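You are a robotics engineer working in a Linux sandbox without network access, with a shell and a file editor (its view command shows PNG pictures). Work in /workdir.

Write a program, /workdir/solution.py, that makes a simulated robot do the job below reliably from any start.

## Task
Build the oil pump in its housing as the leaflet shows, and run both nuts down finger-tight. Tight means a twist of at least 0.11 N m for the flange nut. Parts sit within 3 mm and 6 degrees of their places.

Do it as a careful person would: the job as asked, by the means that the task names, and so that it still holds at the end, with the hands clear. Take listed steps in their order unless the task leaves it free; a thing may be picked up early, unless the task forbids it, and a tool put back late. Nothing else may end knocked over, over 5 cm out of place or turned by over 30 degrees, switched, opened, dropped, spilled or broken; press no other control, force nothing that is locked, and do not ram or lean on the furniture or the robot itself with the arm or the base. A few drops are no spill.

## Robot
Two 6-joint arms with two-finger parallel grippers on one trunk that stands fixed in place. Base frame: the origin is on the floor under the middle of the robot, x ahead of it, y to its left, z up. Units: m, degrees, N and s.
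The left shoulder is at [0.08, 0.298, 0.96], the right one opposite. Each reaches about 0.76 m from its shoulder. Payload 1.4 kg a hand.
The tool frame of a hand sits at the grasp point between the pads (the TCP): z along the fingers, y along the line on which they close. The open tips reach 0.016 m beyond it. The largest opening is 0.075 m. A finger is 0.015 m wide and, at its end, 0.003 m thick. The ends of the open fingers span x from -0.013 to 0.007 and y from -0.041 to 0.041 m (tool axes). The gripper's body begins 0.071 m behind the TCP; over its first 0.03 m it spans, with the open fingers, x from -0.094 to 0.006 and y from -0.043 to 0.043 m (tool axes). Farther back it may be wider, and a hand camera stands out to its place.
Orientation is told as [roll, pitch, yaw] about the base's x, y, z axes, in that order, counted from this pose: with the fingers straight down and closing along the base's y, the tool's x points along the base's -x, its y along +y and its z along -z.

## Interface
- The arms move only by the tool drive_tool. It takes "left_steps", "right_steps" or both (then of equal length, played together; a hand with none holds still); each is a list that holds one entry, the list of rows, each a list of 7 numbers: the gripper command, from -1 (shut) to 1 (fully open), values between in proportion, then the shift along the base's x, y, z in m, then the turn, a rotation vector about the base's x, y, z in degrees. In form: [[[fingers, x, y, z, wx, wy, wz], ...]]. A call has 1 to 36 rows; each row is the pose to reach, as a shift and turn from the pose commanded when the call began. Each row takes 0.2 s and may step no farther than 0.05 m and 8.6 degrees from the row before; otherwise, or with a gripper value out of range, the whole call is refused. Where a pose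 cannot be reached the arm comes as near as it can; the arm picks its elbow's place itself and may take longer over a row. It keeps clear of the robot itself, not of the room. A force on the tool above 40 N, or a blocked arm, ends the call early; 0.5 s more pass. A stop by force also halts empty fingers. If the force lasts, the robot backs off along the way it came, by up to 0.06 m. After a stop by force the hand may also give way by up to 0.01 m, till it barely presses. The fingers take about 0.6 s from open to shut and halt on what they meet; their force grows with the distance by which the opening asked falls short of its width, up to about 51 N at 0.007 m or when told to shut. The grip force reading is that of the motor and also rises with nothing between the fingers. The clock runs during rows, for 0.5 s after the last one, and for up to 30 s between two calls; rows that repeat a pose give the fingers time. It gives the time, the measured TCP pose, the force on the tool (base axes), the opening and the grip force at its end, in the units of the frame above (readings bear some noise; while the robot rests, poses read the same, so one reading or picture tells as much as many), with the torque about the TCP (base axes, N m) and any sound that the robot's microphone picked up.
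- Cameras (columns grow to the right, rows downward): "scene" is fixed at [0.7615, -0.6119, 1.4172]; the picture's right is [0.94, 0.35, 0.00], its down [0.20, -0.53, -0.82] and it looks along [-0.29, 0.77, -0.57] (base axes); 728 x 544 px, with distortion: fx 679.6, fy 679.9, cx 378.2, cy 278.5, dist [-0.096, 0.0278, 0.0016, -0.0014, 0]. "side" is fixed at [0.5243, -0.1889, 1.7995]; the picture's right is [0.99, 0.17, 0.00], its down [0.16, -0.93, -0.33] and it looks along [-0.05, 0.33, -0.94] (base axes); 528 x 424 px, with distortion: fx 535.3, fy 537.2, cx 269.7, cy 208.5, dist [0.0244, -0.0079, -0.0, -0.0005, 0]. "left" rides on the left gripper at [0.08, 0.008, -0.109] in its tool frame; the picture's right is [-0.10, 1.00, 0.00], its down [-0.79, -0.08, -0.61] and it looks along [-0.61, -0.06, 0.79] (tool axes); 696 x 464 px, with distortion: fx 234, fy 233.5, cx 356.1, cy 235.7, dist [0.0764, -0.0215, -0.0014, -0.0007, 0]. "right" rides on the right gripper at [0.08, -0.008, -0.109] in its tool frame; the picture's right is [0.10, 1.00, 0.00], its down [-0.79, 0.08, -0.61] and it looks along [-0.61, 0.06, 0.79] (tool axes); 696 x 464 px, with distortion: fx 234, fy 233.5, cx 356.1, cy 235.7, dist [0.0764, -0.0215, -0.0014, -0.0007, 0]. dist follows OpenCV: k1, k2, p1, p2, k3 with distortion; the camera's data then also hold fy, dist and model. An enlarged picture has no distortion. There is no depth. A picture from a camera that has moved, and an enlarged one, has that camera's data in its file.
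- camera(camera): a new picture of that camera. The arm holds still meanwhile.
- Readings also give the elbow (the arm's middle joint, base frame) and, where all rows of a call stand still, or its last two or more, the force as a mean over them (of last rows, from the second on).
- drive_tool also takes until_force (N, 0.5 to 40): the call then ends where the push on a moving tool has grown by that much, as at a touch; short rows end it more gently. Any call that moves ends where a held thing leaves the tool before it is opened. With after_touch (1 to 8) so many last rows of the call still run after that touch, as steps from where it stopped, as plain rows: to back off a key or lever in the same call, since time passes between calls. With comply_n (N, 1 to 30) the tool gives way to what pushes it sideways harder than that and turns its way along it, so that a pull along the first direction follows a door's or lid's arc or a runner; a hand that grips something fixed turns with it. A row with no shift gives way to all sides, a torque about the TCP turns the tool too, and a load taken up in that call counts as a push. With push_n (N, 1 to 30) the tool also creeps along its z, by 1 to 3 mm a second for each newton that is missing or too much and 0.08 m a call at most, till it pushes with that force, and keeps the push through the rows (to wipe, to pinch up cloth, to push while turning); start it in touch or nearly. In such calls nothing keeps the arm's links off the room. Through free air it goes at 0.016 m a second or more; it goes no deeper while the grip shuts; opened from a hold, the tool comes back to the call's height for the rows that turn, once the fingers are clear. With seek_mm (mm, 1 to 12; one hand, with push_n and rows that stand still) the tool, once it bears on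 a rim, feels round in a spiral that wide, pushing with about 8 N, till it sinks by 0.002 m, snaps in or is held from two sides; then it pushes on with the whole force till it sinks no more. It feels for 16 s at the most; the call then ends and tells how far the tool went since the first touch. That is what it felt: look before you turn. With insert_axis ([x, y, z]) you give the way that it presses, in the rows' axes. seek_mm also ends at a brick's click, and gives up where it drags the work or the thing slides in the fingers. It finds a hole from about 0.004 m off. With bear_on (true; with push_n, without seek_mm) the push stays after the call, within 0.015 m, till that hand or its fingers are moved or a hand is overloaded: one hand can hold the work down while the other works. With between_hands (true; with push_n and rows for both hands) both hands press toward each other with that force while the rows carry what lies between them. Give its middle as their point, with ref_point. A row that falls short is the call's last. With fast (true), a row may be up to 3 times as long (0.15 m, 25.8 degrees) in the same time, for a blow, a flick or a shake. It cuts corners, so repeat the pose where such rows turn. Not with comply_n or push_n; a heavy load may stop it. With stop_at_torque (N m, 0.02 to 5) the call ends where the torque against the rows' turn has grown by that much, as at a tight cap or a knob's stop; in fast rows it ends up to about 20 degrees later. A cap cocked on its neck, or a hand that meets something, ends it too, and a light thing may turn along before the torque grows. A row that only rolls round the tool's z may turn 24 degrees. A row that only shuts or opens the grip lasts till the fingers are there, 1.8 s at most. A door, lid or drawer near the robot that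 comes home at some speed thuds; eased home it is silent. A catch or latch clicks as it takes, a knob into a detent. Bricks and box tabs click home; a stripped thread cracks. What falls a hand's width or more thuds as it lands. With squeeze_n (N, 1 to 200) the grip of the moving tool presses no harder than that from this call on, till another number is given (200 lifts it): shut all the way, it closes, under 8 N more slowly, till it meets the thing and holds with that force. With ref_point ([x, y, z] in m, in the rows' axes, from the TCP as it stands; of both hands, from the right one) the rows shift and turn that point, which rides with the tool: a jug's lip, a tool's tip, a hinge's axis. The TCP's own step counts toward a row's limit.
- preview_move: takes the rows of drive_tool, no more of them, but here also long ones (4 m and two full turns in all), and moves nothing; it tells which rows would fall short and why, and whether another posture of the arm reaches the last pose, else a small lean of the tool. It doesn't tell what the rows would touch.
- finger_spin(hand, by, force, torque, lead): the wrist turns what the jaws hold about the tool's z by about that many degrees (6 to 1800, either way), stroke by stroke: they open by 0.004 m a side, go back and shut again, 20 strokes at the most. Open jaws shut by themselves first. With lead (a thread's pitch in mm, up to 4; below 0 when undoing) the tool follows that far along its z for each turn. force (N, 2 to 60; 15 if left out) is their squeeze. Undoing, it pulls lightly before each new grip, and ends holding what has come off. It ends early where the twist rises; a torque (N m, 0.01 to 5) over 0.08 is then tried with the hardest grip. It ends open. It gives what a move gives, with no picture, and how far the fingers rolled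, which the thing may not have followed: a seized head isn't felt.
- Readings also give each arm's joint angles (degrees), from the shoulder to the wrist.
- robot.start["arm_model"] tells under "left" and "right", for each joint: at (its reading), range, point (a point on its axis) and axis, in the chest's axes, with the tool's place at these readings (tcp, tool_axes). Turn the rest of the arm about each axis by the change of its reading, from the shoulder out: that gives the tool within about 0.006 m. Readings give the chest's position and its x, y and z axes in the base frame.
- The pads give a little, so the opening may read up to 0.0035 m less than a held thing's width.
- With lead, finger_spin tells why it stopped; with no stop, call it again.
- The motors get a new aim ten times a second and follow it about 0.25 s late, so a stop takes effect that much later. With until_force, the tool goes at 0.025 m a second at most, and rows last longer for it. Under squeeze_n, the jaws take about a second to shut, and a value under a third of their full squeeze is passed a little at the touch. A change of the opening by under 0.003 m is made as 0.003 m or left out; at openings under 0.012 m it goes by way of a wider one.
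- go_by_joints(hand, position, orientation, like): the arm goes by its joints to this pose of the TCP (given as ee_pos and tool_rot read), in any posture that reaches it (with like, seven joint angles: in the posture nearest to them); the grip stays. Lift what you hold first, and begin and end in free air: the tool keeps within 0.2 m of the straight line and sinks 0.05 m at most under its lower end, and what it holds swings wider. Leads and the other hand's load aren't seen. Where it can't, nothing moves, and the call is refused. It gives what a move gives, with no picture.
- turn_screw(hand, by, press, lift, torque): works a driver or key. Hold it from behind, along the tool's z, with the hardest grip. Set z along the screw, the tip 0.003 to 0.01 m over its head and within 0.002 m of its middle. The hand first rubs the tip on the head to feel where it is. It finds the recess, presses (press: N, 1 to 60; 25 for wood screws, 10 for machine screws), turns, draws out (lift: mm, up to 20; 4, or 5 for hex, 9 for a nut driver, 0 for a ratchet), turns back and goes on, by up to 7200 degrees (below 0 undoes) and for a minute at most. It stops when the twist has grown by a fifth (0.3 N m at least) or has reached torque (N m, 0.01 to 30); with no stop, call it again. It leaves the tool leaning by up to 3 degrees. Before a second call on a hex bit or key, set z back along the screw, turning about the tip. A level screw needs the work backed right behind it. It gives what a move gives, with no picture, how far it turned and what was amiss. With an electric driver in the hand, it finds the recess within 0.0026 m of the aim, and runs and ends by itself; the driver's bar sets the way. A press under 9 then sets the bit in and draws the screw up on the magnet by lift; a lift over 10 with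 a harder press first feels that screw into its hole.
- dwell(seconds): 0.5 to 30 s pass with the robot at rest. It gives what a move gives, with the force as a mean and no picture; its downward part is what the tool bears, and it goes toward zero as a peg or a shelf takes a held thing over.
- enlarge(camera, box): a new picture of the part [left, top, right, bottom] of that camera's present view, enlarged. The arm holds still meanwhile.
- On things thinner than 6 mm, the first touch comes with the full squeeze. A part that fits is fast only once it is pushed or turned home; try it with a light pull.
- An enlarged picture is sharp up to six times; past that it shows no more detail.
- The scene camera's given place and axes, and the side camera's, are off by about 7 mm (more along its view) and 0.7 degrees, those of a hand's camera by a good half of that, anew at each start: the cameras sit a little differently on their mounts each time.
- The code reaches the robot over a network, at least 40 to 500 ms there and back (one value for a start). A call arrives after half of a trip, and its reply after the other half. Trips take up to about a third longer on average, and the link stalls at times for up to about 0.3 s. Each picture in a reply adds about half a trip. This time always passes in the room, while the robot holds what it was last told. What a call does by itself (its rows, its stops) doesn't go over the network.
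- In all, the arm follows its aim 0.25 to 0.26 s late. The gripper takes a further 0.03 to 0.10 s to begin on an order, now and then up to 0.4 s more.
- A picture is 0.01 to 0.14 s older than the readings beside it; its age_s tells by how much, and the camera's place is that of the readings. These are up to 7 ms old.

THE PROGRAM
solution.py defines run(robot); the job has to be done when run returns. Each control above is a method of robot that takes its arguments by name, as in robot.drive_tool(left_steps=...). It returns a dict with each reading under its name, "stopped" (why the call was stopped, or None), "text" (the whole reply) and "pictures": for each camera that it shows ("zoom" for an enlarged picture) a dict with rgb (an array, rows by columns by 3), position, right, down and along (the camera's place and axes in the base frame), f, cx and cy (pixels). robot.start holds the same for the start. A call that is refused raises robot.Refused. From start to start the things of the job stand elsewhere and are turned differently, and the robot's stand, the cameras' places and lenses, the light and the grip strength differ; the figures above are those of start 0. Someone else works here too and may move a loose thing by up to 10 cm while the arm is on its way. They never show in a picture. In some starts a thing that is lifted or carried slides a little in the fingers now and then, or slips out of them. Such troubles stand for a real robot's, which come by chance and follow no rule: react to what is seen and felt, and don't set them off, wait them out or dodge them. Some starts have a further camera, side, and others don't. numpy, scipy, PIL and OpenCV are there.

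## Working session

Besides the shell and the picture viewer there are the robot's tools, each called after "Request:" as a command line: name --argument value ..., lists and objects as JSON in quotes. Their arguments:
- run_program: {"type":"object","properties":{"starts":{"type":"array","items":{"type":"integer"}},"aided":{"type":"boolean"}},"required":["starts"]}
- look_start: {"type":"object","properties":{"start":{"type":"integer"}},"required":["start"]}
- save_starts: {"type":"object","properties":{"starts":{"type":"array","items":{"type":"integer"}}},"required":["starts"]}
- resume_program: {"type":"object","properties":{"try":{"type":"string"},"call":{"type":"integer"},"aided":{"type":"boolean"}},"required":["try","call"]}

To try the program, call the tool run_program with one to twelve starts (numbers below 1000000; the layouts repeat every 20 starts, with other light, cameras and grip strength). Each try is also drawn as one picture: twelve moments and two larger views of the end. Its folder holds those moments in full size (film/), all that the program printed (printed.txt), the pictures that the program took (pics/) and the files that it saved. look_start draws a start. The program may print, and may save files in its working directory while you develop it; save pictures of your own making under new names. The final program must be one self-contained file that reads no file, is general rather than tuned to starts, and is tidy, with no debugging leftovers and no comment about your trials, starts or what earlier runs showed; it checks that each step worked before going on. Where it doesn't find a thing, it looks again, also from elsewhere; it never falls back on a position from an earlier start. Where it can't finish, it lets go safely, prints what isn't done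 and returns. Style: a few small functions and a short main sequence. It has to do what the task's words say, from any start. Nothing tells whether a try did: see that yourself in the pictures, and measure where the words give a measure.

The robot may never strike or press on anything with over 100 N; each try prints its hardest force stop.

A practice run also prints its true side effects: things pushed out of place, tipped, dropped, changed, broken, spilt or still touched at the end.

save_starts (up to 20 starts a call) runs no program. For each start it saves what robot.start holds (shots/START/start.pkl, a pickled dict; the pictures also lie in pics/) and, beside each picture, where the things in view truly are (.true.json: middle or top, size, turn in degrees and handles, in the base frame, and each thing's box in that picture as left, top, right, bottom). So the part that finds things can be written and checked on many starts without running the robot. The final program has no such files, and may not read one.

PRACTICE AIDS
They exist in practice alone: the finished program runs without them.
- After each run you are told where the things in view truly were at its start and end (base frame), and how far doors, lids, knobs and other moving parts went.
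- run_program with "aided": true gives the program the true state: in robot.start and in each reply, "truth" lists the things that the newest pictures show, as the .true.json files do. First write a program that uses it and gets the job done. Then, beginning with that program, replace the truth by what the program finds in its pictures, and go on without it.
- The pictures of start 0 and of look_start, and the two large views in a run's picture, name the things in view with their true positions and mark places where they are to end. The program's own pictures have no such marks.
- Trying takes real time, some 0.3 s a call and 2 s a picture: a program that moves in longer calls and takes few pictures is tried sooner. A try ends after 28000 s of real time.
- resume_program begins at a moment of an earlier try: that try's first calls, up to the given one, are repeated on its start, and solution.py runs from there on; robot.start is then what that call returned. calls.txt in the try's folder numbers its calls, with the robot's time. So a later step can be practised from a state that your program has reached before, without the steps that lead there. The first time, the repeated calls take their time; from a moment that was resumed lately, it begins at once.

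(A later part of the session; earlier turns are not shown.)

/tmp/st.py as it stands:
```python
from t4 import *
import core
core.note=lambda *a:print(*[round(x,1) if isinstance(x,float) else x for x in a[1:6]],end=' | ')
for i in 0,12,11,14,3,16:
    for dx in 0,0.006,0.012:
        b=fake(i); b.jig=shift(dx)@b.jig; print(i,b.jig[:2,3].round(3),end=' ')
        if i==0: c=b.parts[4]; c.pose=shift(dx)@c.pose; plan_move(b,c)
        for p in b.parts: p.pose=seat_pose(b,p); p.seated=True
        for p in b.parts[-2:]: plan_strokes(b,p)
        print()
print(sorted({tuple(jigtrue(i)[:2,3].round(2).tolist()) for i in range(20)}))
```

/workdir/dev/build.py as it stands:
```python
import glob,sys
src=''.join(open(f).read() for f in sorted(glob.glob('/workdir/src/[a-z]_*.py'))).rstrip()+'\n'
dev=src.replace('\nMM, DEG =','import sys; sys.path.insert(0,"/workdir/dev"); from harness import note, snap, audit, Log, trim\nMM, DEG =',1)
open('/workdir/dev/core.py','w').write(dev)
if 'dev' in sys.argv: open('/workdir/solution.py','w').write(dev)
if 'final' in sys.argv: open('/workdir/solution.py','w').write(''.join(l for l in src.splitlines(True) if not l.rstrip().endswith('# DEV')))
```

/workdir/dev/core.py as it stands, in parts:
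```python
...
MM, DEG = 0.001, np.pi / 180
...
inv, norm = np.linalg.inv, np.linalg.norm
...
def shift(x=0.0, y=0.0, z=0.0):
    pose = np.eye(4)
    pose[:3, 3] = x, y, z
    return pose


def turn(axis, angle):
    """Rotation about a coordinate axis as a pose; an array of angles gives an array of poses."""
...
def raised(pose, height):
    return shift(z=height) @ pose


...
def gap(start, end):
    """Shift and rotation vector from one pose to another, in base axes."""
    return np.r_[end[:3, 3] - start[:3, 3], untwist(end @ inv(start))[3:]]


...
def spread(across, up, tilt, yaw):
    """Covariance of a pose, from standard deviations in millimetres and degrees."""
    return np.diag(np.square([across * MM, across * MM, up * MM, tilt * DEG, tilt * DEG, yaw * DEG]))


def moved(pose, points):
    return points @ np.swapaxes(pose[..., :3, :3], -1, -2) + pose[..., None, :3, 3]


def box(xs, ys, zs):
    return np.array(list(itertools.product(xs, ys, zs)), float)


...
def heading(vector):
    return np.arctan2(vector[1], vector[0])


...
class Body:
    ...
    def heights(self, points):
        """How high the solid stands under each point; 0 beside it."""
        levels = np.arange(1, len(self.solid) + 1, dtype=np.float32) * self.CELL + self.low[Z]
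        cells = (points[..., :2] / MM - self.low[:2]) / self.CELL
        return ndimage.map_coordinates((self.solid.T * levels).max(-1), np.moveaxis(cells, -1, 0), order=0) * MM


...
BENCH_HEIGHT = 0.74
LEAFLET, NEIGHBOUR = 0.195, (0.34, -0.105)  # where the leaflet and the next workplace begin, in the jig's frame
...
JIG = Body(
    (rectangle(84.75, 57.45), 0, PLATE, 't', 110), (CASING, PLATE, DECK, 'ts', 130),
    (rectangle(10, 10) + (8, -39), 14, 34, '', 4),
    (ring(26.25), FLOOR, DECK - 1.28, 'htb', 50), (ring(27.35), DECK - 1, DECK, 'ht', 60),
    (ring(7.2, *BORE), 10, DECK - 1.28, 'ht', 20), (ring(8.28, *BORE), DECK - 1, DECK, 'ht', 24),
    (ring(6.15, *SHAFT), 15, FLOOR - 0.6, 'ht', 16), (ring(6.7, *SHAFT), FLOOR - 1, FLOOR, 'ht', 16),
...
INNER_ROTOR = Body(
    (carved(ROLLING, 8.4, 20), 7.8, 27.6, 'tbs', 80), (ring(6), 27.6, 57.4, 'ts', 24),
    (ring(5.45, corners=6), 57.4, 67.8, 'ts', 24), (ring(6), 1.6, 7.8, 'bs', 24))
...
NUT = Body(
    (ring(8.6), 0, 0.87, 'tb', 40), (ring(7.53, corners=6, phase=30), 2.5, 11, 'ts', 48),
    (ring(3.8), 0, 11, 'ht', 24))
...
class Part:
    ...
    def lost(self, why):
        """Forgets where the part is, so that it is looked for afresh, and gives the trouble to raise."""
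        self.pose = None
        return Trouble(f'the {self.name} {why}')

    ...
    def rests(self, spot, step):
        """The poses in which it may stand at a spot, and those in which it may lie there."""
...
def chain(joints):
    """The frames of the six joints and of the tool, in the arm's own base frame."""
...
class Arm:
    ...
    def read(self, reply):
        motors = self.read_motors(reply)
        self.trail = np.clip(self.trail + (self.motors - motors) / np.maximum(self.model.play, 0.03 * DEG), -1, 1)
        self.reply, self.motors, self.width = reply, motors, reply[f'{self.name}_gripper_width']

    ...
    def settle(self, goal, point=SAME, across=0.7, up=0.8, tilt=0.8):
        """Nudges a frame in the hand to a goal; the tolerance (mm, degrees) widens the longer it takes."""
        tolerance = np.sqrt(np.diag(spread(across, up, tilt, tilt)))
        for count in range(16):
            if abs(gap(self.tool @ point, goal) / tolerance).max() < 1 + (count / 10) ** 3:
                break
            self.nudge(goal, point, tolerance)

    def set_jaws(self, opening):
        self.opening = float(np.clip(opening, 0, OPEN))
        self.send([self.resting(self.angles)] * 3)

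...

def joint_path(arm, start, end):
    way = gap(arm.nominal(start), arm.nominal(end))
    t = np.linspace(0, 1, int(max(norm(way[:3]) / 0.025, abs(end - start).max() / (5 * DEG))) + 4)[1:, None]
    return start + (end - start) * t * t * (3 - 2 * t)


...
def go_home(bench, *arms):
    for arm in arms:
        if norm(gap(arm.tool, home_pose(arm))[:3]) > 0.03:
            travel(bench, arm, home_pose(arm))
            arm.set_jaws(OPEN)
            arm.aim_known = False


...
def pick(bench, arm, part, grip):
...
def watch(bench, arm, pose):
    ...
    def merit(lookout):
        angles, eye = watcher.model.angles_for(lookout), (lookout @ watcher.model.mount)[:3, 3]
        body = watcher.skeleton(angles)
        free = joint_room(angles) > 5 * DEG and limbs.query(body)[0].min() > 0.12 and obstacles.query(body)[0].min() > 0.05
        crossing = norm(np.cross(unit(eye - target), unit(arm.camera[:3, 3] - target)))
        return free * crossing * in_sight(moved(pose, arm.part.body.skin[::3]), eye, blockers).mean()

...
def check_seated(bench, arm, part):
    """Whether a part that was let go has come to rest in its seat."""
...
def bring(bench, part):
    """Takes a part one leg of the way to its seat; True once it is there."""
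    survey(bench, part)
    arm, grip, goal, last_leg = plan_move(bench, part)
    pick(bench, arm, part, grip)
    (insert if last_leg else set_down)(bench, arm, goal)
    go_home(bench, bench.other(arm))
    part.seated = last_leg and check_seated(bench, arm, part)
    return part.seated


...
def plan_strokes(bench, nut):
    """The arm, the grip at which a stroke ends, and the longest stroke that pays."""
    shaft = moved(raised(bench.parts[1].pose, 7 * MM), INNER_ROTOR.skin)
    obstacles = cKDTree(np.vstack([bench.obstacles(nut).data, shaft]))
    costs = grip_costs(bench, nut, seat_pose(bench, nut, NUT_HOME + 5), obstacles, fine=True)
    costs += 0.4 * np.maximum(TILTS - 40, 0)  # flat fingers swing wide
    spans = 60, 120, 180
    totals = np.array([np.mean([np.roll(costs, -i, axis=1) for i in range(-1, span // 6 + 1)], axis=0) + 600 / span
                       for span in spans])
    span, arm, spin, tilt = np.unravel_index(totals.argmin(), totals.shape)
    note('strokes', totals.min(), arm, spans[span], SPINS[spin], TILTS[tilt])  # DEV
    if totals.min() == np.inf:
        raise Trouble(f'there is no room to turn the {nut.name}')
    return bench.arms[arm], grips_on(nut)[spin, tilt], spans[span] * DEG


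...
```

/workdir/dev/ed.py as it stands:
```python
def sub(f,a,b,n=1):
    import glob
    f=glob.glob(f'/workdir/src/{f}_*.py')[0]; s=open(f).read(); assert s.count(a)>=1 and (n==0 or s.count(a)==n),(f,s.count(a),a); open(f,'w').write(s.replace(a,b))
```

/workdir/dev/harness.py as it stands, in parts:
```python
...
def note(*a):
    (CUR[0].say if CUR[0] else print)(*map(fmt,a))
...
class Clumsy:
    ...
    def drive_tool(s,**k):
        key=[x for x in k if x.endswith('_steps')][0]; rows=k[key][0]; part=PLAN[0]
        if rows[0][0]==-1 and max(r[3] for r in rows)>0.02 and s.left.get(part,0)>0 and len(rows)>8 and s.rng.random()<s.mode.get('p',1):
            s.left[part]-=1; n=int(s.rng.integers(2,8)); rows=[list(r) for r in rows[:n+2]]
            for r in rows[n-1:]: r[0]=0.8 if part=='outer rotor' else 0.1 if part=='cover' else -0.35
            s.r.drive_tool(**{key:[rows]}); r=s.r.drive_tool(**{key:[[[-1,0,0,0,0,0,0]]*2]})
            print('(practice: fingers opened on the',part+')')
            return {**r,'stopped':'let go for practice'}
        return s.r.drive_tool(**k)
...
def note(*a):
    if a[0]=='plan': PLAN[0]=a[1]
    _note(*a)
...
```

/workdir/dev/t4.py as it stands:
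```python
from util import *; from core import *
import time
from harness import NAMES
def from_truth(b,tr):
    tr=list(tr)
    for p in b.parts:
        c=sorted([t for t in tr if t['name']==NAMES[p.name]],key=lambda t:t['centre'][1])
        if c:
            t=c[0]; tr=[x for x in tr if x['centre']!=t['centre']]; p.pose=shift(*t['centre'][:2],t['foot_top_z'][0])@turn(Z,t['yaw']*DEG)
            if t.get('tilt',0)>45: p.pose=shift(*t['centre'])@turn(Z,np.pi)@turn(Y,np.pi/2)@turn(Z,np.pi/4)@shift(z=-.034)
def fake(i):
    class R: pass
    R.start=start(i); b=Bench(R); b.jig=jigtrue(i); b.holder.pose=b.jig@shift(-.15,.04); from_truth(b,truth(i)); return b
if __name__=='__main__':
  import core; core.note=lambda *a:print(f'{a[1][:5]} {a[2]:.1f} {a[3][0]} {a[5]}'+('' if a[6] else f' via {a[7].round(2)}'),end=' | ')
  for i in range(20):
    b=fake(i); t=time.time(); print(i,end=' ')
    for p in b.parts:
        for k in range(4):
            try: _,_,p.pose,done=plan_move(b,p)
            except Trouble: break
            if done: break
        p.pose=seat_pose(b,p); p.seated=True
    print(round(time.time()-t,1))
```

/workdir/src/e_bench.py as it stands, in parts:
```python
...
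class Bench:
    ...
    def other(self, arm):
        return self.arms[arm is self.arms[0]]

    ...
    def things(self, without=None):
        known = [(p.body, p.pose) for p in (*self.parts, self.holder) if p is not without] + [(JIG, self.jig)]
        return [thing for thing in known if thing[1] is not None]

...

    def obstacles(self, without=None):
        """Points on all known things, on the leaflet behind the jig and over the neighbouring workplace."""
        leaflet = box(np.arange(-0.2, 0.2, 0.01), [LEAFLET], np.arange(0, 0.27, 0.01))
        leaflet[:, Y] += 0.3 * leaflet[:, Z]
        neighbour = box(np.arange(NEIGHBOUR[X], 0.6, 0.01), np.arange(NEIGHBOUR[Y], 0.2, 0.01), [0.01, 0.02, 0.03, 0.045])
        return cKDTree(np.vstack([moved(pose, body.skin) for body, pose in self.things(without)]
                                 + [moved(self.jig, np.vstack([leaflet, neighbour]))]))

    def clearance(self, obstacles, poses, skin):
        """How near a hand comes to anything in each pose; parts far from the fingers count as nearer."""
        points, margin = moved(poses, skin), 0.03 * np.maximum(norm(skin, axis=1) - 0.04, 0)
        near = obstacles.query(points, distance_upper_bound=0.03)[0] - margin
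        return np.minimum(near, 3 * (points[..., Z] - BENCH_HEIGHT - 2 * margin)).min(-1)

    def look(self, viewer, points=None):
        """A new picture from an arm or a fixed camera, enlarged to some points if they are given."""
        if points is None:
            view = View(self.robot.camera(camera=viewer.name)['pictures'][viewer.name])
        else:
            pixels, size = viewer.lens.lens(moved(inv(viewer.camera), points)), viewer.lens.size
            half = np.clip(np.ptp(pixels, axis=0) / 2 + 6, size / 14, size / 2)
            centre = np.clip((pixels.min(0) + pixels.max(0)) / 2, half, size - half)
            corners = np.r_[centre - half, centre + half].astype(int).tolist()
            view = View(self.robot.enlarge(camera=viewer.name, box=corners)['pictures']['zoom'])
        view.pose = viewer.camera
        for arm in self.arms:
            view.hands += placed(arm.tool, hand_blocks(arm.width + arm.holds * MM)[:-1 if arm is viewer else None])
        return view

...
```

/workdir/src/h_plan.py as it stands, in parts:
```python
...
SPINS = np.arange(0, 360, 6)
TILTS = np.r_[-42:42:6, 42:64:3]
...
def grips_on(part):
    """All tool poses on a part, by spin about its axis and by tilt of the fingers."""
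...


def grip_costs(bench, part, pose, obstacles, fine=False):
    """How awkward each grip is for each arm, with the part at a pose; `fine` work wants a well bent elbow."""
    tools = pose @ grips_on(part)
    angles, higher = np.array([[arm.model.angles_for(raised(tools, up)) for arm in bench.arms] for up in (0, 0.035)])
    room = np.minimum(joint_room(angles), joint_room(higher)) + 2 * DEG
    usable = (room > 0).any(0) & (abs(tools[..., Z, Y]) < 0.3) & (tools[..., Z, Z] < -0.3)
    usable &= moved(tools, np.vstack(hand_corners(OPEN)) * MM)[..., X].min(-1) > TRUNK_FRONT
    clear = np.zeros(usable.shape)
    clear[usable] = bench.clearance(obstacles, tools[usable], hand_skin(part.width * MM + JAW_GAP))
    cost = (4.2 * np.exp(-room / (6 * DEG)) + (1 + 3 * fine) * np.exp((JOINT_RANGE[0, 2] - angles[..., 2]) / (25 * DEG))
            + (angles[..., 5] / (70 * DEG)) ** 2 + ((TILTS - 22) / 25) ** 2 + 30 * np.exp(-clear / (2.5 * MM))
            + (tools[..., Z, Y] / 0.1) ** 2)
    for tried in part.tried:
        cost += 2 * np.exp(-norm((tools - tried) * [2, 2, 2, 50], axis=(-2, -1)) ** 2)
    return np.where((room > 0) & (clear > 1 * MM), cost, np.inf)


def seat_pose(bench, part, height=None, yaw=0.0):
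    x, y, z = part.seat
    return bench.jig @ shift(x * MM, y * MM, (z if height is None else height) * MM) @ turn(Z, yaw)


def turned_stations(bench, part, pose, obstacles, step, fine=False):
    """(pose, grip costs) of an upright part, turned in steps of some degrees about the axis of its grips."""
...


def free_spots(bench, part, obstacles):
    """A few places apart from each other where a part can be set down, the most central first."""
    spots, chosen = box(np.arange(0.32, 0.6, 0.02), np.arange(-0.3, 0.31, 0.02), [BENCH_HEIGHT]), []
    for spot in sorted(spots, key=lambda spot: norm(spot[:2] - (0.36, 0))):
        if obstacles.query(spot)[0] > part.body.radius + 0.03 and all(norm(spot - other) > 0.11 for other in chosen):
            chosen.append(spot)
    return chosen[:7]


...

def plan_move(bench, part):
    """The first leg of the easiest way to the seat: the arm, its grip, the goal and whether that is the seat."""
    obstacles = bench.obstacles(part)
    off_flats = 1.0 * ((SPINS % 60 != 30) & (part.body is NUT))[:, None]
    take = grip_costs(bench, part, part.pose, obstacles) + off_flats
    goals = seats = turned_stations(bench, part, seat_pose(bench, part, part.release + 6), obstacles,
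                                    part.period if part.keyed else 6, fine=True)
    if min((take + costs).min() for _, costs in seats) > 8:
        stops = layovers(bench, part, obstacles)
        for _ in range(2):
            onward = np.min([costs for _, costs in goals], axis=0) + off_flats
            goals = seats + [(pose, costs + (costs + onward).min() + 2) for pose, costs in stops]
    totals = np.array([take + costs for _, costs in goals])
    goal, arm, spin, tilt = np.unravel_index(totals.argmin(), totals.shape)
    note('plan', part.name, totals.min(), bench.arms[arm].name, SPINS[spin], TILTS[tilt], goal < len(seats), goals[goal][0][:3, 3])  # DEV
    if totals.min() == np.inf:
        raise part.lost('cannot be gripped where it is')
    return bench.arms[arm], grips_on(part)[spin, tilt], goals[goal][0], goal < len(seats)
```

```bash
cd /workdir/dev; cat > /tmp/e.py <<'E'
from ed import sub
import re
s=open('/workdir/src/e_bench.py').read()
a=s.index("    def obstacles(self"); b=s.index("    def look(self")
s=s[:a]+'''    def obstacles(self, without=None, also=()):
        """A function that tells how far points are from all known things, the leaflet and the next workplace."""
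        tree = cKDTree(np.vstack([moved(pose, body.skin) for body, pose in (*self.things(without), *also)]))

        def distance(points, limit):
            x, y, z = np.moveaxis(moved(inv(self.jig), points), -1, 0)
            leaflet = np.max([abs(x) - 0.2, LEAFLET + 0.3 * z - y, z - 0.27], axis=0)
            neighbour = np.max([NEIGHBOUR[X] - x, NEIGHBOUR[Y] - y, z - 0.05], axis=0)
            return np.min([tree.query(points, distance_upper_bound=limit)[0], leaflet, neighbour], axis=0).clip(0, limit)

        return distance

'''+s[b:]
open('/workdir/src/e_bench.py','w').write(s)
sub('f','''def joint_path(''','''def clearance(obstacles, poses, skin):
    """How near a hand comes to anything in each pose; parts far from the fingers count as nearer."""
    points, margin = moved(poses, skin), 0.03 * np.maximum(norm(skin, axis=1) - 0.04, 0)
    return np.minimum(obstacles(points, 0.03) - margin, 3 * (points[..., Z] - BENCH_HEIGHT - 2 * margin)).min(-1)


def joint_path(''')
sub('f','bench.clearance(','clearance(')
sub('h','bench.clearance(','clearance(')
sub('i','''limbs.query(body)[0].min() > 0.12 and obstacles.query(body)[0].min() > 0.05''','''limbs.query(body)[0].min() > 0.12 and obstacles(body, 1).min() > 0.05''')
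sub('j','''    shaft = moved(raised(bench.parts[1].pose, 7 * MM), INNER_ROTOR.skin)
    obstacles = cKDTree(np.vstack([bench.obstacles(nut).data, shaft]))
    costs = grip_costs(bench, nut,''','''    obstacles = bench.obstacles(nut, also=[(INNER_ROTOR, raised(bench.parts[1].pose, 7 * MM))])
    costs = grip_costs(bench, nut,''')
s=open('/workdir/src/h_plan.py').read()
a=s.index("def free_spots(")
s=s[:a]+'''def free_spots(obstacles, radius):
    """A few clear places on the bench, apart from each other, the most central first."""
    spots, chosen = box(np.arange(0.32, 0.6, 0.02), np.arange(-0.3, 0.31, 0.02), [BENCH_HEIGHT]), []
    for spot in sorted(spots[obstacles(spots, 1) > radius], key=lambda spot: norm(spot[:2] - (0.36, 0))):
        if all(norm(spot - other) > 0.11 for other in chosen):
            chosen.append(spot)
    return chosen[:7]


def layovers(bench, part, obstacles, room):
    """Stations on the bench where a part can be taken anew: standing, or lying as it does now but turned."""
    stations = []
    for spot in free_spots(obstacles, part.body.radius + room):
        stations += turned_stations(bench, part, shift(*spot), obstacles, 12)
        for yaw in SPINS[::5] if part.pose[Z, Z] < 0.5 else ():
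            pose = shift(*spot[:2]) @ turn(Z, yaw * DEG) @ shift(*-part.pose[:2, 3]) @ part.pose
            pose = raised(pose, BENCH_HEIGHT - moved(pose, part.body.skin)[:, Z].min())
            stations.append((pose, grip_costs(bench, part, pose, obstacles)))
    return stations


@dataclass
class Leg:
    """One carry of a part."""
    part: Part
    arm: Arm
    grip: np.ndarray
    goal: np.ndarray
    to_seat: bool
    cost: float


def easiest_leg(bench, part, take, seats, stops):
    """From the costs of the grips where the part is, and from the stations to which it might go."""
    totals = np.array([take + costs for _, costs in seats + stops])
    goal, arm, spin, tilt = np.unravel_index(totals.argmin(), totals.shape)
    note('plan', part.name, totals.min(), bench.arms[arm].name, SPINS[spin], TILTS[tilt], goal < len(seats), (seats + stops)[goal][0][:3, 3])  # DEV
    return Leg(part, bench.arms[arm], grips_on(part)[spin, tilt], (seats + stops)[goal][0], goal < len(seats), totals.min())


def leg_to_seat(bench, part):
    """The first leg of the easiest way to the seat."""
    obstacles = bench.obstacles(part)
    take = taking_costs(bench, part, obstacles)
    seats = turned_stations(bench, part, seat_pose(bench, part, part.release + 6), obstacles,
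                            part.period if part.keyed else 6, fine=True)
    leg = easiest_leg(bench, part, take, seats, [])
    if leg.cost < 8:
        return leg
    places, stops = layovers(bench, part, obstacles, 0.03), []
    for _ in range(2):
        onward = np.min([costs for _, costs in seats + stops], axis=0) + off_flats(part)
        stops = [(pose, costs + (costs + onward).min() + 2) for pose, costs in places]
    return easiest_leg(bench, part, take, seats, stops)


def leg_aside(bench, part):
    obstacles = bench.obstacles(part)
    return easiest_leg(bench, part, taking_costs(bench, part, obstacles), [], layovers(bench, part, obstacles, 0.06))


def plan_leg(bench, part):
    """The next carry toward seating a part; if other parts hem it in, one of them is set aside first."""
    crowd = [other for other in bench.parts if other is not part and not other.seated and other.pose is not None
             and norm(gap(other.pose, part.pose)[:2]) < other.body.radius + part.body.radius + 0.04]
    for leg in itertools.chain([leg_to_seat(bench, part)], (leg_aside(bench, other) for other in crowd)):
        if leg.cost < np.inf:
            return leg
    raise part.lost('cannot be gripped where it is')


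'''
s=s.replace('''def seat_pose(''','''def off_flats(part):
    """A nut is best taken by its flats."""
    return 1.0 * ((SPINS % 60 != 30) & (part.body is NUT))[:, None]


def taking_costs(bench, part, obstacles):
    return grip_costs(bench, part, part.pose, obstacles) + off_flats(part)


def seat_pose(''')
open('/workdir/src/h_plan.py','w').write(s)
sub('i','''    arm, grip, goal, last_leg = plan_move(bench, part)
    pick(bench, arm, part, grip)
    (insert if last_leg else set_down)(bench, arm, goal)
    go_home(bench, bench.other(arm))
    part.seated = last_leg and check_seated(bench, arm, part)
''','''    leg = plan_leg(bench, part)
    pick(bench, leg.arm, leg.part, leg.grip)
    (insert if leg.to_seat else set_down)(bench, leg.arm, leg.goal)
    go_home(bench, bench.other(leg.arm))
    part.seated = leg.to_seat and check_seated(bench, leg.arm, part)
''')
sub('d','''the tolerance (mm, degrees) widens the longer it takes."""
        tolerance = np.sqrt(np.diag(spread(across, up, tilt, tilt)))
        for count in range(16):
            if abs(gap(self.tool @ point, goal) / tolerance).max() < 1 + (count / 10) ** 3:
                break
''','''the tolerance (mm, degrees) widens the longer it takes.

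        A hand that stays far off is touching something, and is left there.
        """
        tolerance = np.sqrt(np.diag(spread(across, up, tilt, tilt)))
        for count in range(16):
            miss = gap(self.tool @ point, goal)
            if abs(miss / tolerance).max() < 1 + (count / 10) ** 3 or count > 1 and norm(miss[:3]) > 8 * MM:
                break
''')
E
PYTHONPATH=.:$PYTHONPATH python /tmp/e.py; python build.py; sed -i 's/try: _,_,p.pose,done=plan_move(b,p)/try: l=plan_leg(b,p); p.pose,done=l.goal,l.to_seat/' t4.py; sed -i 's/plan_move/plan_leg/' /tmp/st.py; mv mode.json mode.off; python t4.py | cut -c1-230; PYTHONPATH=.:$PYTHONPATH python /tmp/st.py | head -6
```

```text
0 outer 1.8 l 24 | inner 0.9 l 30 | plung 1.4 l 24 | sprin 1.3 l 24 | cover 10.5 l 51 | cover 7.9 l 51 via [0.42 0.1  0.74] | cover 1.2 l 24 | first 4.3 l 30 | secon 11.3 l 42 | secon 11.3 l 42 | 7.9
1 outer 2.6 l 36 | inner 1.2 r 30 | plung 2.3 l 36 | sprin 3.8 l 36 | cover 1.1 r 30 | first 4.2 r 45 | secon 2.7 l 30 | 2.9
2 outer 2.5 l 36 | inner 2.0 r 42 | plung 2.4 l 30 | sprin 2.1 r 36 | cover 1.6 r 30 | first 2.4 r 30 | secon 5.3 r 45 | 2.7
3 outer 1.4 r 30 | inner 1.1 r 30 | plung 2.0 r 36 | sprin 4.1 r 45 | cover 1.0 r 24 | first 2.2 r 24 | secon 2.5 r 30 | 4.5
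4 outer 4.1 l 45 | inner 1.2 r 30 | plung 2.0 r 36 | sprin 4.1 l 45 | cover 1.0 r 30 | first 2.2 r 30 | secon 2.4 r 30 | 4.9
5 outer 1.9 r 30 | inner 1.0 r 30 | plung 2.3 r 36 | sprin 2.2 r 36 | cover 1.2 r 30 | first 2.5 r 30 | secon 2.5 r 30 | 3.4
6 outer 1.7 r 30 | inner 2.2 l 36 | plung 1.8 r 30 | sprin 1.7 r 30 | cover 3.0 r 24 | first 3.4 r 36 | secon 4.4 r 30 | 3.2
7 outer 2.2 l 30 | inner 1.1 l 30 | plung 1.9 l 30 | sprin 1.9 l 30 | cover 1.5 r 30 | first 2.9 r 36 | secon 3.1 r 36 | 2.3
8 outer 1.8 r 30 | inner 2.4 r 42 | plung 2.3 l 36 | sprin 3.2 l 36 | cover 1.1 r 30 | first 3.0 r 36 | secon 8.2 l 30 | secon 8.2 l 30 | 3.8
9 outer 1.3 r 24 | inner 0.6 r 24 | plung 1.6 r 30 | sprin 3.5 l 42 | cover 3.6 r 24 | first 2.1 r 24 | secon 2.3 r 30 | 4.5
10 outer 1.7 r 30 | inner 0.7 r 24 | plung 1.5 r 30 | sprin 3.2 r 42 | cover inf l -42 | cover 5.1 r 30 via [ 0.37 -0.12  0.74] | cover 1.7 r 24 | first 2.3 r 24 | secon 2.3 r 30 | 7.2
11 outer 2.1 l 30 | inner 1.1 l 30 | plung 1.9 l 30 | sprin 1.9 l 30 | cover 2.6 r 42 | first 3.4 r 30 | secon 2.2 l 30 | 2.6
12 outer 1.7 l 24 | inner 1.1 l 24 | plung 1.7 l 30 | sprin 2.1 l 30 | cover 2.8 l 42 | first 2.8 l 30 | secon 2.0 l 24 | 2.9
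13 outer 2.2 r 36 | inner 1.3 r 36 | plung 2.1 r 36 | sprin 2.3 l 30 | cover 1.2 r 30 | first 2.5 r 30 | secon 2.3 l 30 | 4.5
14 outer 3.3 r 36 | inner 24.0 r -42 | inner 17.2 l -42 via [0.32 0.1  0.74] | inner 1.0 r 30 | plung 2.3 l 36 | sprin 6.5 l 45 | cover 9.6 r 30 | cover 4.4 l 24 via [0.36 0.   0.74] | cover 1.6 r 30 | first 2.4 r 30 | secon 2.8 r
15 outer 2.5 l 36 | inner 0.9 r 30 | plung 2.1 r 36 | sprin 2.3 l 36 | cover 5.8 r 42 | first 2.5 r 30 | secon 2.5 l 30 | 2.6
16 outer 1.5 r 30 | inner 1.1 r 30 | plung 2.7 l 36 | sprin 1.7 r 30 | cover 1.1 r 30 | first 2.3 r 30 | secon 2.3 r 30 | 3.2
17 outer 1.8 r 30 | inner 0.9 r 30 | plung 2.3 l 36 | sprin 2.3 l 36 | cover 1.5 r 30 | first 2.6 r 30 | secon 2.5 r 30 | 3.7
18 outer 3.5 l 42 | inner 1.5 r 36 | plung 2.2 r 36 | sprin 4.0 r 36 | cover 5.3 r 30 | first 3.4 r 30 | secon 2.4 l 30 | 5.5
19 outer 2.3 l 30 | inner 0.8 l 30 | plung 2.1 l 30 | sprin 1.7 l 30 | cover 4.8 l 42 | first 2.8 l 30 | secon 3.7 l 30 | 4.7
0 [0.54 0.2 ] cover 10.3 left 312 51 | cover 7.7 left 300 51 | 7.7 0 120 336 30 | 5.6 0 180 306 24 | 
0 [0.54 0.2 ] cover inf left 0 -42 | cover 8.4 left 300 51 | 7.9 0 120 336 30 | 5.7 0 180 306 24 | 
0 [0.55 0.2 ] cover inf left 0 -42 | cover 10.7 left 294 51 | 8.2 0 120 336 30 | 5.7 0 180 306 24 | 
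12 [0.52 0.07] 8.5 0 120 0 36 | 6.0 0 180 342 24 | 
12 [0.53 0.07] 12.5 0 60 30 30 | 6.1 0 180 342 24 | 
12 [0.53 0.07] 12.7 0 60 36 30 | 6.2 0 180 342 24 | 
```

```bash
cd /workdir/dev; cat > /tmp/e.py <<'E'
from ed import sub
sub('h','''    for spot in sorted(spots[obstacles(spots, 1) > radius], key''','''    room = obstacles(spots, radius)
    for spot in sorted(spots[room == room.max()], key''')
E
PYTHONPATH=.:$PYTHONPATH python /tmp/e.py; mv mode.off mode.json; python build.py dev; cp core.py core22.py
```

```text
(no output)
```

Request:
run_program --starts '[310,315]'

```text
start 310: the program ran to its end; ended at 411 s after 265 calls; force stops 0; side effects: none; picture: runs/022_start310/film.png
truly, at the start (base frame, m): outer rotor middle [0.425, 0.131, 0.75], turned 42.0 degrees; inner rotor middle [0.349, -0.191, 0.774], turned -150.0 degrees; relief plunger middle [0.432, -0.232, 0.75], turned 155.0 degrees; relief spring middle [0.555, 0.11, 0.751], turned -142.0 degrees; pump cover middle [0.618, -0.259, 0.752], turned 84.0 degrees; flange nut middle [0.485, 0.031, 0.745], turned -112.0 degrees; flange nut middle [0.385, -0.298, 0.745], turned 1.0 degrees; panel cover middle [0.49, -0.57, 0.768], turned -90.0 degrees
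truly, at the end (base frame, m): outer rotor middle [0.52, -0.13, 0.774], turned 54.0 degrees; inner rotor middle [0.52, -0.134, 0.79], turned 179.0 degrees; relief plunger middle [0.432, -0.232, 0.75], turned 155.0 degrees; relief spring middle [0.555, 0.11, 0.751], turned -142.0 degrees; pump cover middle [0.618, -0.259, 0.752], turned 84.0 degrees; flange nut middle [0.485, 0.031, 0.745], turned -112.0 degrees; flange nut middle [0.385, -0.298, 0.745], turned 1.0 degrees; panel cover middle [0.49, -0.57, 0.768], turned -90.0 degrees; fan relay middle [0.63, -0.492, 0.764], turned -90.0 degrees; fan relay middle [0.63, -0.544, 0.764], turned -90.0 degrees; pump relay middle [0.63, -0.596, 0.764], turned -90.0 degrees; horn relay middle [0.63, -0.648, 0.764], turned -90.0 degrees
(practice: fingers opened on the outer rotor)
Setback: let go for practice
(practice: fingers opened on the outer rotor)
Setback: let go for practice
(practice: fingers opened on the inner rotor)
Setback: let go for practice
(practice: fingers opened on the inner rotor)
Setback: let go for practice
The pump is built and both nuts are tight.

start 315: the program ran to its end; ended at 452 s after 270 calls; force stops 0; side effects: none; picture: runs/022_start315/film.png
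truly, at the start (base frame, m): outer rotor middle [0.479, 0.214, 0.75], turned 144.0 degrees; inner rotor middle [0.467, -0.198, 0.774], turned 2.0 degrees; relief plunger middle [0.446, -0.15, 0.75], turned 145.0 degrees; relief spring middle [0.441, 0.063, 0.751], turned -171.0 degrees; pump cover middle [0.635, -0.137, 0.752], turned 155.0 degrees; flange nut middle [0.609, -0.263, 0.745], turned -156.0 degrees; flange nut middle [0.423, -0.099, 0.745], turned 116.0 degrees; panel cover middle [0.49, -0.47, 0.768], turned -90.0 degrees; pump relay middle [0.63, -0.496, 0.764], turned -90.0 degrees; fan relay middle [0.63, -0.444, 0.764], turned -90.0 degrees; horn relay middle [0.63, -0.548, 0.764], turned -90.0 degrees; fan relay middle [0.63, -0.392, 0.764], turned -90.0 degrees
truly, at the end (base frame, m): outer rotor middle [0.52, -0.03, 0.774], turned 126.0 degrees; inner rotor middle [0.284, -0.132, 0.753], turned -49.0 degrees; relief plunger middle [0.446, -0.15, 0.75], turned 145.0 degrees; relief spring middle [0.441, 0.063, 0.751], turned -171.0 degrees; pump cover middle [0.635, -0.137, 0.752], turned 155.0 degrees; flange nut middle [0.609, -0.263, 0.745], turned -156.0 degrees; flange nut middle [0.423, -0.099, 0.745], turned 116.0 degrees; panel cover middle [0.49, -0.47, 0.768], turned -90.0 degrees; pump relay middle [0.63, -0.496, 0.764], turned -90.0 degrees; fan relay middle [0.63, -0.444, 0.764], turned -90.0 degrees; horn relay middle [0.63, -0.548, 0.764], turned -90.0 degrees; fan relay middle [0.63, -0.392, 0.764], turned -90.0 degrees
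(practice: side camera hidden)
(practice: fingers opened on the outer rotor)
Setback: let go for practice
(practice: fingers opened on the outer rotor)
Setback: let go for practice
Setback: something has been moved
(practice: fingers opened on the inner rotor)
Setback: let go for practice
(practice: fingers opened on the inner rotor)
Setback: let go for practice
Setback: the inner rotor cannot be gripped where it is
Setback: the inner rotor cannot be gripped where it is
Setback: the inner rotor cannot be gripped where it is
Setback: the inner rotor cannot be gripped where it is
Setback: the inner rotor cannot be gripped where it is
Setback: the inner rotor cannot be gripped where it is
Setback: the inner rotor cannot be gripped where it is
Not done: fit the inner rotor.
```

```bash
cd /workdir/dev; cat > lying.py <<'E'
from t4 import *
import core,sys
core.note=lambda *a:None
rng=np.random.default_rng(1); k=int(sys.argv[1]); out=[]
for n in range(int(sys.argv[2])):
    b=fake(int(rng.integers(1,20))); p=b.parts[k]
    for q in b.parts[:k]: q.pose=seat_pose(b,q); q.seated=True
    if p.pose is None: continue
    ob=b.obstacles(p); o=p.pose[:3,3].copy()
    while True:
        spot=np.r_[o[:2]+rng.uniform(-.08,.08,2),BENCH_HEIGHT]; r=p.rests(spot,12)[1]; p.pose=r[rng.integers(len(r))]
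        if ob(moved(p.pose,p.body.skin),1).min()>0.002 and JIG.heights(moved(inv(b.jig),spot[None]))[0]==0: break
    first=p.pose; legs=[]
    for _ in range(6):
        try: l=plan_leg(b,p)
        except Trouble: legs.append('X'); break
        l.part.pose=l.goal; legs.append(('%.0f'%l.cost)+('' if l.part is p else 'a'))
        if l.to_seat: break
    if legs[-1]=='X' or len(legs)>4: print(spot[:2].round(2),round(heading(first[:,Z])/DEG),legs,round(ob(moved(first,p.body.skin),1).min()*1e3))
    out.append('X' if legs[-1]=='X' else str(len(legs)))
print(''.join(out))
E
time python lying.py 1 40
```

```text
[0.51 0.32] 36 ['1a', 'X'] 14
[ 0.62 -0.13] 0 ['5a', 'X'] 13
[ 0.43 -0.2 ] 36 ['1a', 'X'] 21
[0.28 0.08] 180 ['1a', '1a', '1a', '1a', '1a', '1a'] 55
[0.57 0.32] -72 ['0a', 'X'] 58
[0.57 0.14] 12 ['X'] 23
[ 0.63 -0.11] 60 ['0a', '5a', 'X'] 16
[ 0.7 -0.1] 72 ['2a', 'X'] 6
[0.34 0.18] -156 ['X'] 80
[ 0.48 -0.26] -36 ['0a', 'X'] 28
[ 0.47 -0.25] 24 ['X'] 88
[ 0.51 -0.25] 24 ['X'] 16
[0.45 0.18] 0 ['X'] 52
[0.32 0.15] -168 ['1a', '1a', '1a', '1a', '1a', '1a'] 55
[0.5  0.26] -24 ['X'] 143
[0.34 0.17] 144 ['1a', 'X'] 56
121X2XX116212X212211X11X1XX1X1X12XX6X21X
real	5m32.082s
user	5m23.783s
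sys	0m8.118s
```

```bash
cd /workdir/dev; cat > /tmp/e.py <<'E'
from ed import sub
sub('h','TILTS = np.r_[-42:42:6, 42:64:3]','TILTS = np.r_[-114:-77:12, -42:42:6, 42:64:3, 78:115:12]  # those round 90 are for parts that lie on their side')
sub('h','''    leaning[:, X, 3], leaning[:, Z, 3] = 4.6 * MM - tips[..., X].max(1), -tips[..., Z].min(1)
''','''    leaning[:, X, 3], leaning[:, Z, 3] = 4.6 * MM - tips[..., X].max(1), -tips[..., Z].min(1)
    leaning[TILTS < -60, Z, 3] += 13 * MM * (part.body is INNER_ROTOR)  # the fingers' backs have to clear its lobes
''')
sub('h','''    crowd = [other for other in bench.parts if other is not part and not other.seated and other.pose is not None
             and norm(gap(other.pose, part.pose)[:2]) < other.body.radius + part.body.radius + 0.04]
''','''    crowd = [other for other in bench.parts if other is not part and not other.seated and other.pose is not None
             and norm(moved(part.pose, part.body.skin) - other.pose[:3, 3], axis=1).min() < other.body.radius + 0.04]
''')
E
PYTHONPATH=.:$PYTHONPATH python /tmp/e.py; python build.py; time python lying.py 1 40
```

```text
[ 0.7 -0.1] 72 ['X'] 6
1212222112212221221121122X21212122222212
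real	3m45.828s
user	3m40.516s
sys	0m5.257s
```

```bash
cd /workdir/dev; cat > /tmp/e.py <<'E'
from ed import sub
sub('h','np.r_[-114:-77:12, -42:42:6, 42:64:3, 78:115:12]  # those round 90 are for parts that lie on their side','np.r_[-90, -78, -42:42:6, 42:64:3, 78:115:12]  # those near 90 are for parts that lie on their side')
sub('h',"leaning[TILTS < -60, Z, 3] += 13 * MM * (part.body is INNER_ROTOR)  # the fingers' backs have to clear its lobes","leaning[abs(TILTS) > 70, Z, 3] += 12 * MM * (part.body is INNER_ROTOR)  # the fingers have to clear its lobes")
E
PYTHONPATH=.:$PYTHONPATH python /tmp/e.py; python build.py; (python lying.py 1 40 > /tmp/l1 &  python lying.py 2 30 > /tmp/l2; wait); cat /tmp/l1 /tmp/l2
```

```text
[ 0.62 -0.13] 0 ['5a', 'X'] 13
[ 0.63 -0.11] 60 ['5a', 'X'] 16
[ 0.7 -0.1] 72 ['X'] 6
22122X21122122212211211X2X21212122222212
122111112122222111121111122111
```

```bash
cd /workdir/dev; echo '{"noside":0.5,"drops":{"inner rotor":2,"plunger":1,"spring":1,"cover":1,"second nut":1},"steps":10,"p":0.9}' > mode.json; sed -i "s/            print('(practice: fingers opened on the',part+')')//; s/'let go for practice'/'practice drop: '+part/" harness.py; python build.py dev; cp core.py core23.py
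```

```text
(no output)
```

Request:
run_program --starts '[315,322,327,329,336,338]'

```text
start 315: the program ran to its end; ended at 1072 s after 643 calls; force stops 0; side effects: none; picture: runs/023_start315/film.png
truly, at the start (base frame, m): outer rotor middle [0.479, 0.214, 0.75], turned 144.0 degrees; inner rotor middle [0.467, -0.198, 0.774], turned 2.0 degrees; relief plunger middle [0.446, -0.15, 0.75], turned 145.0 degrees; relief spring middle [0.441, 0.063, 0.751], turned -171.0 degrees; pump cover middle [0.635, -0.137, 0.752], turned 155.0 degrees; flange nut middle [0.609, -0.263, 0.745], turned -156.0 degrees; flange nut middle [0.423, -0.099, 0.745], turned 116.0 degrees; panel cover middle [0.49, -0.47, 0.768], turned -90.0 degrees; pump relay middle [0.63, -0.496, 0.764], turned -90.0 degrees; fan relay middle [0.63, -0.444, 0.764], turned -90.0 degrees; horn relay middle [0.63, -0.548, 0.764], turned -90.0 degrees; fan relay middle [0.63, -0.392, 0.764], turned -90.0 degrees
truly, at the end (base frame, m): outer rotor middle [0.52, -0.03, 0.774], turned 125.0 degrees; inner rotor middle [0.52, -0.034, 0.79], turned 179.0 degrees; relief plunger middle [0.54, 0.01, 0.76], turned 119.0 degrees; relief spring middle [0.54, 0.009, 0.781], turned 176.0 degrees; pump cover middle [0.519, -0.03, 0.796], turned -90.0 degrees; flange nut middle [0.503, 0.017, 0.804], turned -151.0 degrees; flange nut middle [0.537, -0.077, 0.804], turned 114.0 degrees; panel cover middle [0.49, -0.47, 0.768], turned -90.0 degrees; pump relay middle [0.63, -0.496, 0.764], turned -90.0 degrees; fan relay middle [0.63, -0.444, 0.764], turned -90.0 degrees; horn relay middle [0.63, -0.548, 0.764], turned -90.0 degrees; fan relay middle [0.63, -0.392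, 0.764], turned -90.0 degrees
(practice: side camera hidden)
Setback: practice drop: inner rotor
Setback: practice drop: inner rotor
Setback: practice drop: plunger
Setback: practice drop: cover
Setback: something has been moved
Setback: practice drop: second nut
The pump is built and both nuts are tight.

start 322: the program ran to its end; ended at 1390 s after 630 calls; force stops 0; side effects: none; picture: runs/023_start322/film.png
truly, at the start (base frame, m): outer rotor middle [0.466, 0.297, 0.75], turned -8.0 degrees; inner rotor middle [0.667, -0.155, 0.774], turned -99.0 degrees; relief plunger middle [0.349, 0.234, 0.75], turned -141.0 degrees; relief spring middle [0.422, 0.015, 0.751], turned -177.0 degrees; pump cover middle [0.486, -0.189, 0.752], turned -45.0 degrees; flange nut middle [0.432, -0.092, 0.745], turned -58.0 degrees; flange nut middle [0.672, -0.068, 0.745], turned -92.0 degrees; panel cover middle [0.49, -0.47, 0.768], turned -90.0 degrees; fan relay middle [0.63, -0.444, 0.764], turned -90.0 degrees; pump relay middle [0.63, -0.496, 0.764], turned -90.0 degrees; fan relay middle [0.63, -0.392, 0.764], turned -90.0 degrees; horn relay middle [0.63, -0.548, 0.764], turned -90.0 degrees
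truly, at the end (base frame, m): outer rotor middle [0.52, -0.03, 0.774], turned -19.0 degrees; inner rotor middle [0.52, -0.034, 0.79], turned -90.0 degrees; relief plunger middle [0.54, 0.01, 0.76], turned 38.0 degrees; relief spring middle [0.539, 0.01, 0.781], turned 32.0 degrees; pump cover middle [0.519, -0.03, 0.796], turned -90.0 degrees; flange nut middle [0.537, -0.077, 0.804], turned -82.0 degrees; flange nut middle [0.503, 0.017, 0.804], turned -104.0 degrees; panel cover middle [0.49, -0.47, 0.768], turned -90.0 degrees; pump relay middle [0.63, -0.496, 0.764], turned -90.0 degrees; horn relay middle [0.63, -0.548, 0.764], turned -90.0 degrees; fan relay middle [0.63, -0.444, 0.764], turned -90.0 degrees; fan relay middle [0.63, -0.392, 0.764], turned -90.0 degrees
(practice: side camera hidden)
Setback: practice drop: inner rotor
Setback: practice drop: inner rotor
Setback: practice drop: plunger
Setback: practice drop: spring
Setback: practice drop: cover
Setback: practice drop: second nut
The pump is built and both nuts are tight.

start 327: the program ran to its end; ended at 1346 s after 806 calls; force stops 0; side effects: none; picture: runs/023_start327/film.png
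truly, at the start (base frame, m): outer rotor middle [0.465, 0.148, 0.75], turned 137.0 degrees; inner rotor middle [0.411, 0.329, 0.774], turned -112.0 degrees; relief plunger middle [0.406, 0.262, 0.75], turned 122.0 degrees; relief spring middle [0.566, 0.286, 0.751], turned 137.0 degrees; pump cover middle [0.471, -0.137, 0.752], turned -109.0 degrees; flange nut middle [0.623, -0.198, 0.745], turned -93.0 degrees; flange nut middle [0.578, -0.193, 0.745], turned 106.0 degrees; panel cover middle [0.49, -0.42, 0.768], turned -90.0 degrees; pump relay middle [0.63, -0.446, 0.764], turned -90.0 degrees; horn relay middle [0.63, -0.498, 0.764], turned -90.0 degrees; fan relay middle [0.63, -0.394, 0.764], turned -90.0 degrees; fan relay middle [0.63, -0.342, 0.764], turned -90.0 degrees
truly, at the end (base frame, m): outer rotor middle [0.52, 0.02, 0.774], turned 121.0 degrees; inner rotor middle [0.52, 0.017, 0.79], turned -1.0 degrees; relief spring middle [0.319, 0.175, 0.746], turned 118.0 degrees; pump cover middle [0.471, -0.137, 0.752], turned -109.0 degrees; flange nut middle [0.623, -0.198, 0.745], turned -93.0 degrees; flange nut middle [0.578, -0.193, 0.745], turned 106.0 degrees; panel cover middle [0.49, -0.42, 0.768], turned -90.0 degrees; horn relay middle [0.63, -0.498, 0.764], turned -90.0 degrees; pump relay middle [0.63, -0.446, 0.764], turned -90.0 degrees; fan relay middle [0.63, -0.394, 0.764], turned -90.0 degrees; fan relay middle [0.63, -0.342, 0.764], turned -90.0 degrees
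Setback: practice drop: inner rotor
Setback: practice drop: inner rotor
Setback: practice drop: plunger
Setback: practice drop: spring
Setback: the spring is not to be seen
Setback: the spring is not to be seen
Setback: the spring is not to be seen
Setback: the spring is not to be seen
Setback: the spring is not to be seen
Setback: the spring is not to be seen
Setback: the spring is not to be seen
Setback: the spring is not to be seen
Not done: fit the spring, fit the cover, fit the first nut, fit the second nut.

start 329: the program ran to its end; ended at 1094 s after 660 calls; force stops 0; side effects: none; picture: runs/023_start329/film.png
truly, at the start (base frame, m): outer rotor middle [0.376, 0.038, 0.75], turned 9.0 degrees; inner rotor middle [0.351, -0.23, 0.774], turned 80.0 degrees; relief plunger middle [0.456, 0.03, 0.75], turned 48.0 degrees; relief spring middle [0.599, 0.089, 0.751], turned -173.0 degrees; pump cover middle [0.558, -0.301, 0.752], turned 29.0 degrees; flange nut middle [0.411, -0.279, 0.745], turned -135.0 degrees; flange nut middle [0.495, 0.002, 0.745], turned -64.0 degrees; panel cover middle [0.49, -0.57, 0.768], turned -90.0 degrees; fan relay middle [0.63, -0.492, 0.764], turned -90.0 degrees; fan relay middle [0.63, -0.544, 0.764], turned -90.0 degrees
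truly, at the end (base frame, m): inner rotor middle [0.52, -0.134, 0.79], turned -90.0 degrees; pump cover middle [0.519, -0.13, 0.796], turned -90.0 degrees; flange nut middle [0.537, -0.177, 0.804], turned -150.0 degrees; flange nut middle [0.503, -0.083, 0.804], turned -37.0 degrees; panel cover middle [0.49, -0.57, 0.768], turned -90.0 degrees; fan relay middle [0.63, -0.492, 0.764], turned -90.0 degrees; fan relay middle [0.63, -0.544, 0.764], turned -90.0 degrees; pump relay middle [0.63, -0.596, 0.764], turned -90.0 degrees; horn relay middle [0.63, -0.648, 0.764], turned -90.0 degrees
Setback: practice drop: inner rotor
Setback: practice drop: inner rotor
Setback: practice drop: plunger
Setback: practice drop: spring
Setback: practice drop: second nut
The pump is built and both nuts are tight.

start 336: the program ran to its end; ended at 1749 s after 816 calls; force stops 0; side effects: none; picture: runs/023_start336/film.png
truly, at the start (base frame, m): outer rotor middle [0.343, 0.042, 0.75], turned -83.0 degrees; inner rotor middle [0.466, 0.104, 0.774], turned 95.0 degrees; relief plunger middle [0.539, 0.214, 0.75], turned 86.0 degrees; relief spring middle [0.389, -0.095, 0.751], turned -44.0 degrees; pump cover middle [0.556, -0.23, 0.752], turned -74.0 degrees; flange nut middle [0.384, -0.135, 0.745], turned 53.0 degrees; flange nut middle [0.377, -0.299, 0.745], turned 33.0 degrees; panel cover middle [0.49, -0.52, 0.768], turned -90.0 degrees; fan relay middle [0.63, -0.494, 0.764], turned -90.0 degrees; fan relay middle [0.63, -0.442, 0.764], turned -90.0 degrees; pump relay middle [0.63, -0.546, 0.764], turned -90.0 degrees
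truly, at the end (base frame, m): outer rotor middle [0.52, -0.08, 0.774], turned -91.0 degrees; inner rotor middle [0.52, -0.084, 0.79], turned -90.0 degrees; relief plunger middle [0.54, -0.04, 0.76], turned 27.0 degrees; relief spring middle [0.54, -0.04, 0.781], turned 91.0 degrees; pump cover middle [0.52, -0.08, 0.796], turned -90.0 degrees; flange nut middle [0.537, -0.127, 0.804], turned 53.0 degrees; flange nut middle [0.503, -0.033, 0.804], turned 132.0 degrees; panel cover middle [0.49, -0.52, 0.768], turned -90.0 degrees; fan relay middle [0.63, -0.494, 0.764], turned -90.0 degrees; pump relay middle [0.63, -0.546, 0.764], turned -90.0 degrees; fan relay middle [0.63, -0.442, 0.764], turned -90.0 degrees; horn relay middle [0.63, -0.598, 0.764], turned -90.0 degrees
(practice: side camera hidden)
Setback: practice drop: inner rotor
Setback: practice drop: inner rotor
Setback: stopped in row 11 (left hand): the held thing left the tool; the commanded pose is now the measured one
Setback: practice drop: plunger
Setback: practice drop: spring
Setback: the spring does not get between the fingers
Setback: stopped in row 7 (right hand): the held thing left the tool; the commanded pose is now the measured one
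Setback: practice drop: cover
Setback: practice drop: second nut
The pump is built and both nuts are tight.

start 338: the program ran to its end; ended at 1195 s after 734 calls; force stops 0; side effects: none; picture: runs/023_start338/film.png
truly, at the start (base frame, m): outer rotor middle [0.628, 0.018, 0.75], turned 119.0 degrees; inner rotor middle [0.387, 0.196, 0.774], turned -36.0 degrees; relief plunger middle [0.449, 0.116, 0.75], turned -53.0 degrees; relief spring middle [0.455, -0.005, 0.751], turned 22.0 degrees; pump cover middle [0.46, -0.186, 0.752], turned 106.0 degrees; flange nut middle [0.443, 0.065, 0.745], turned 76.0 degrees; flange nut middle [0.406, 0.096, 0.745], turned 159.0 degrees
truly, at the end (base frame, m): inner rotor middle [0.52, -0.034, 0.79], turned -91.0 degrees; pump cover middle [0.519, -0.03, 0.796], turned -90.0 degrees; flange nut middle [0.537, -0.077, 0.804], turned 114.0 degrees; flange nut middle [0.503, 0.017, 0.804], turned 132.0 degrees; panel cover middle [0.49, -0.47, 0.768], turned -90.0 degrees; pump relay middle [0.63, -0.496, 0.764], turned -90.0 degrees; fan relay middle [0.63, -0.444, 0.764], turned -90.0 degrees; horn relay middle [0.63, -0.548, 0.764], turned -90.0 degrees; fan relay middle [0.63, -0.392, 0.764], turned -90.0 degrees
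Setback: practice drop: inner rotor
Setback: practice drop: plunger
Setback: practice drop: spring
Setback: something has been moved
Setback: practice drop: cover
Setback: practice drop: second nut
The pump is built and both nuts are tight.
```

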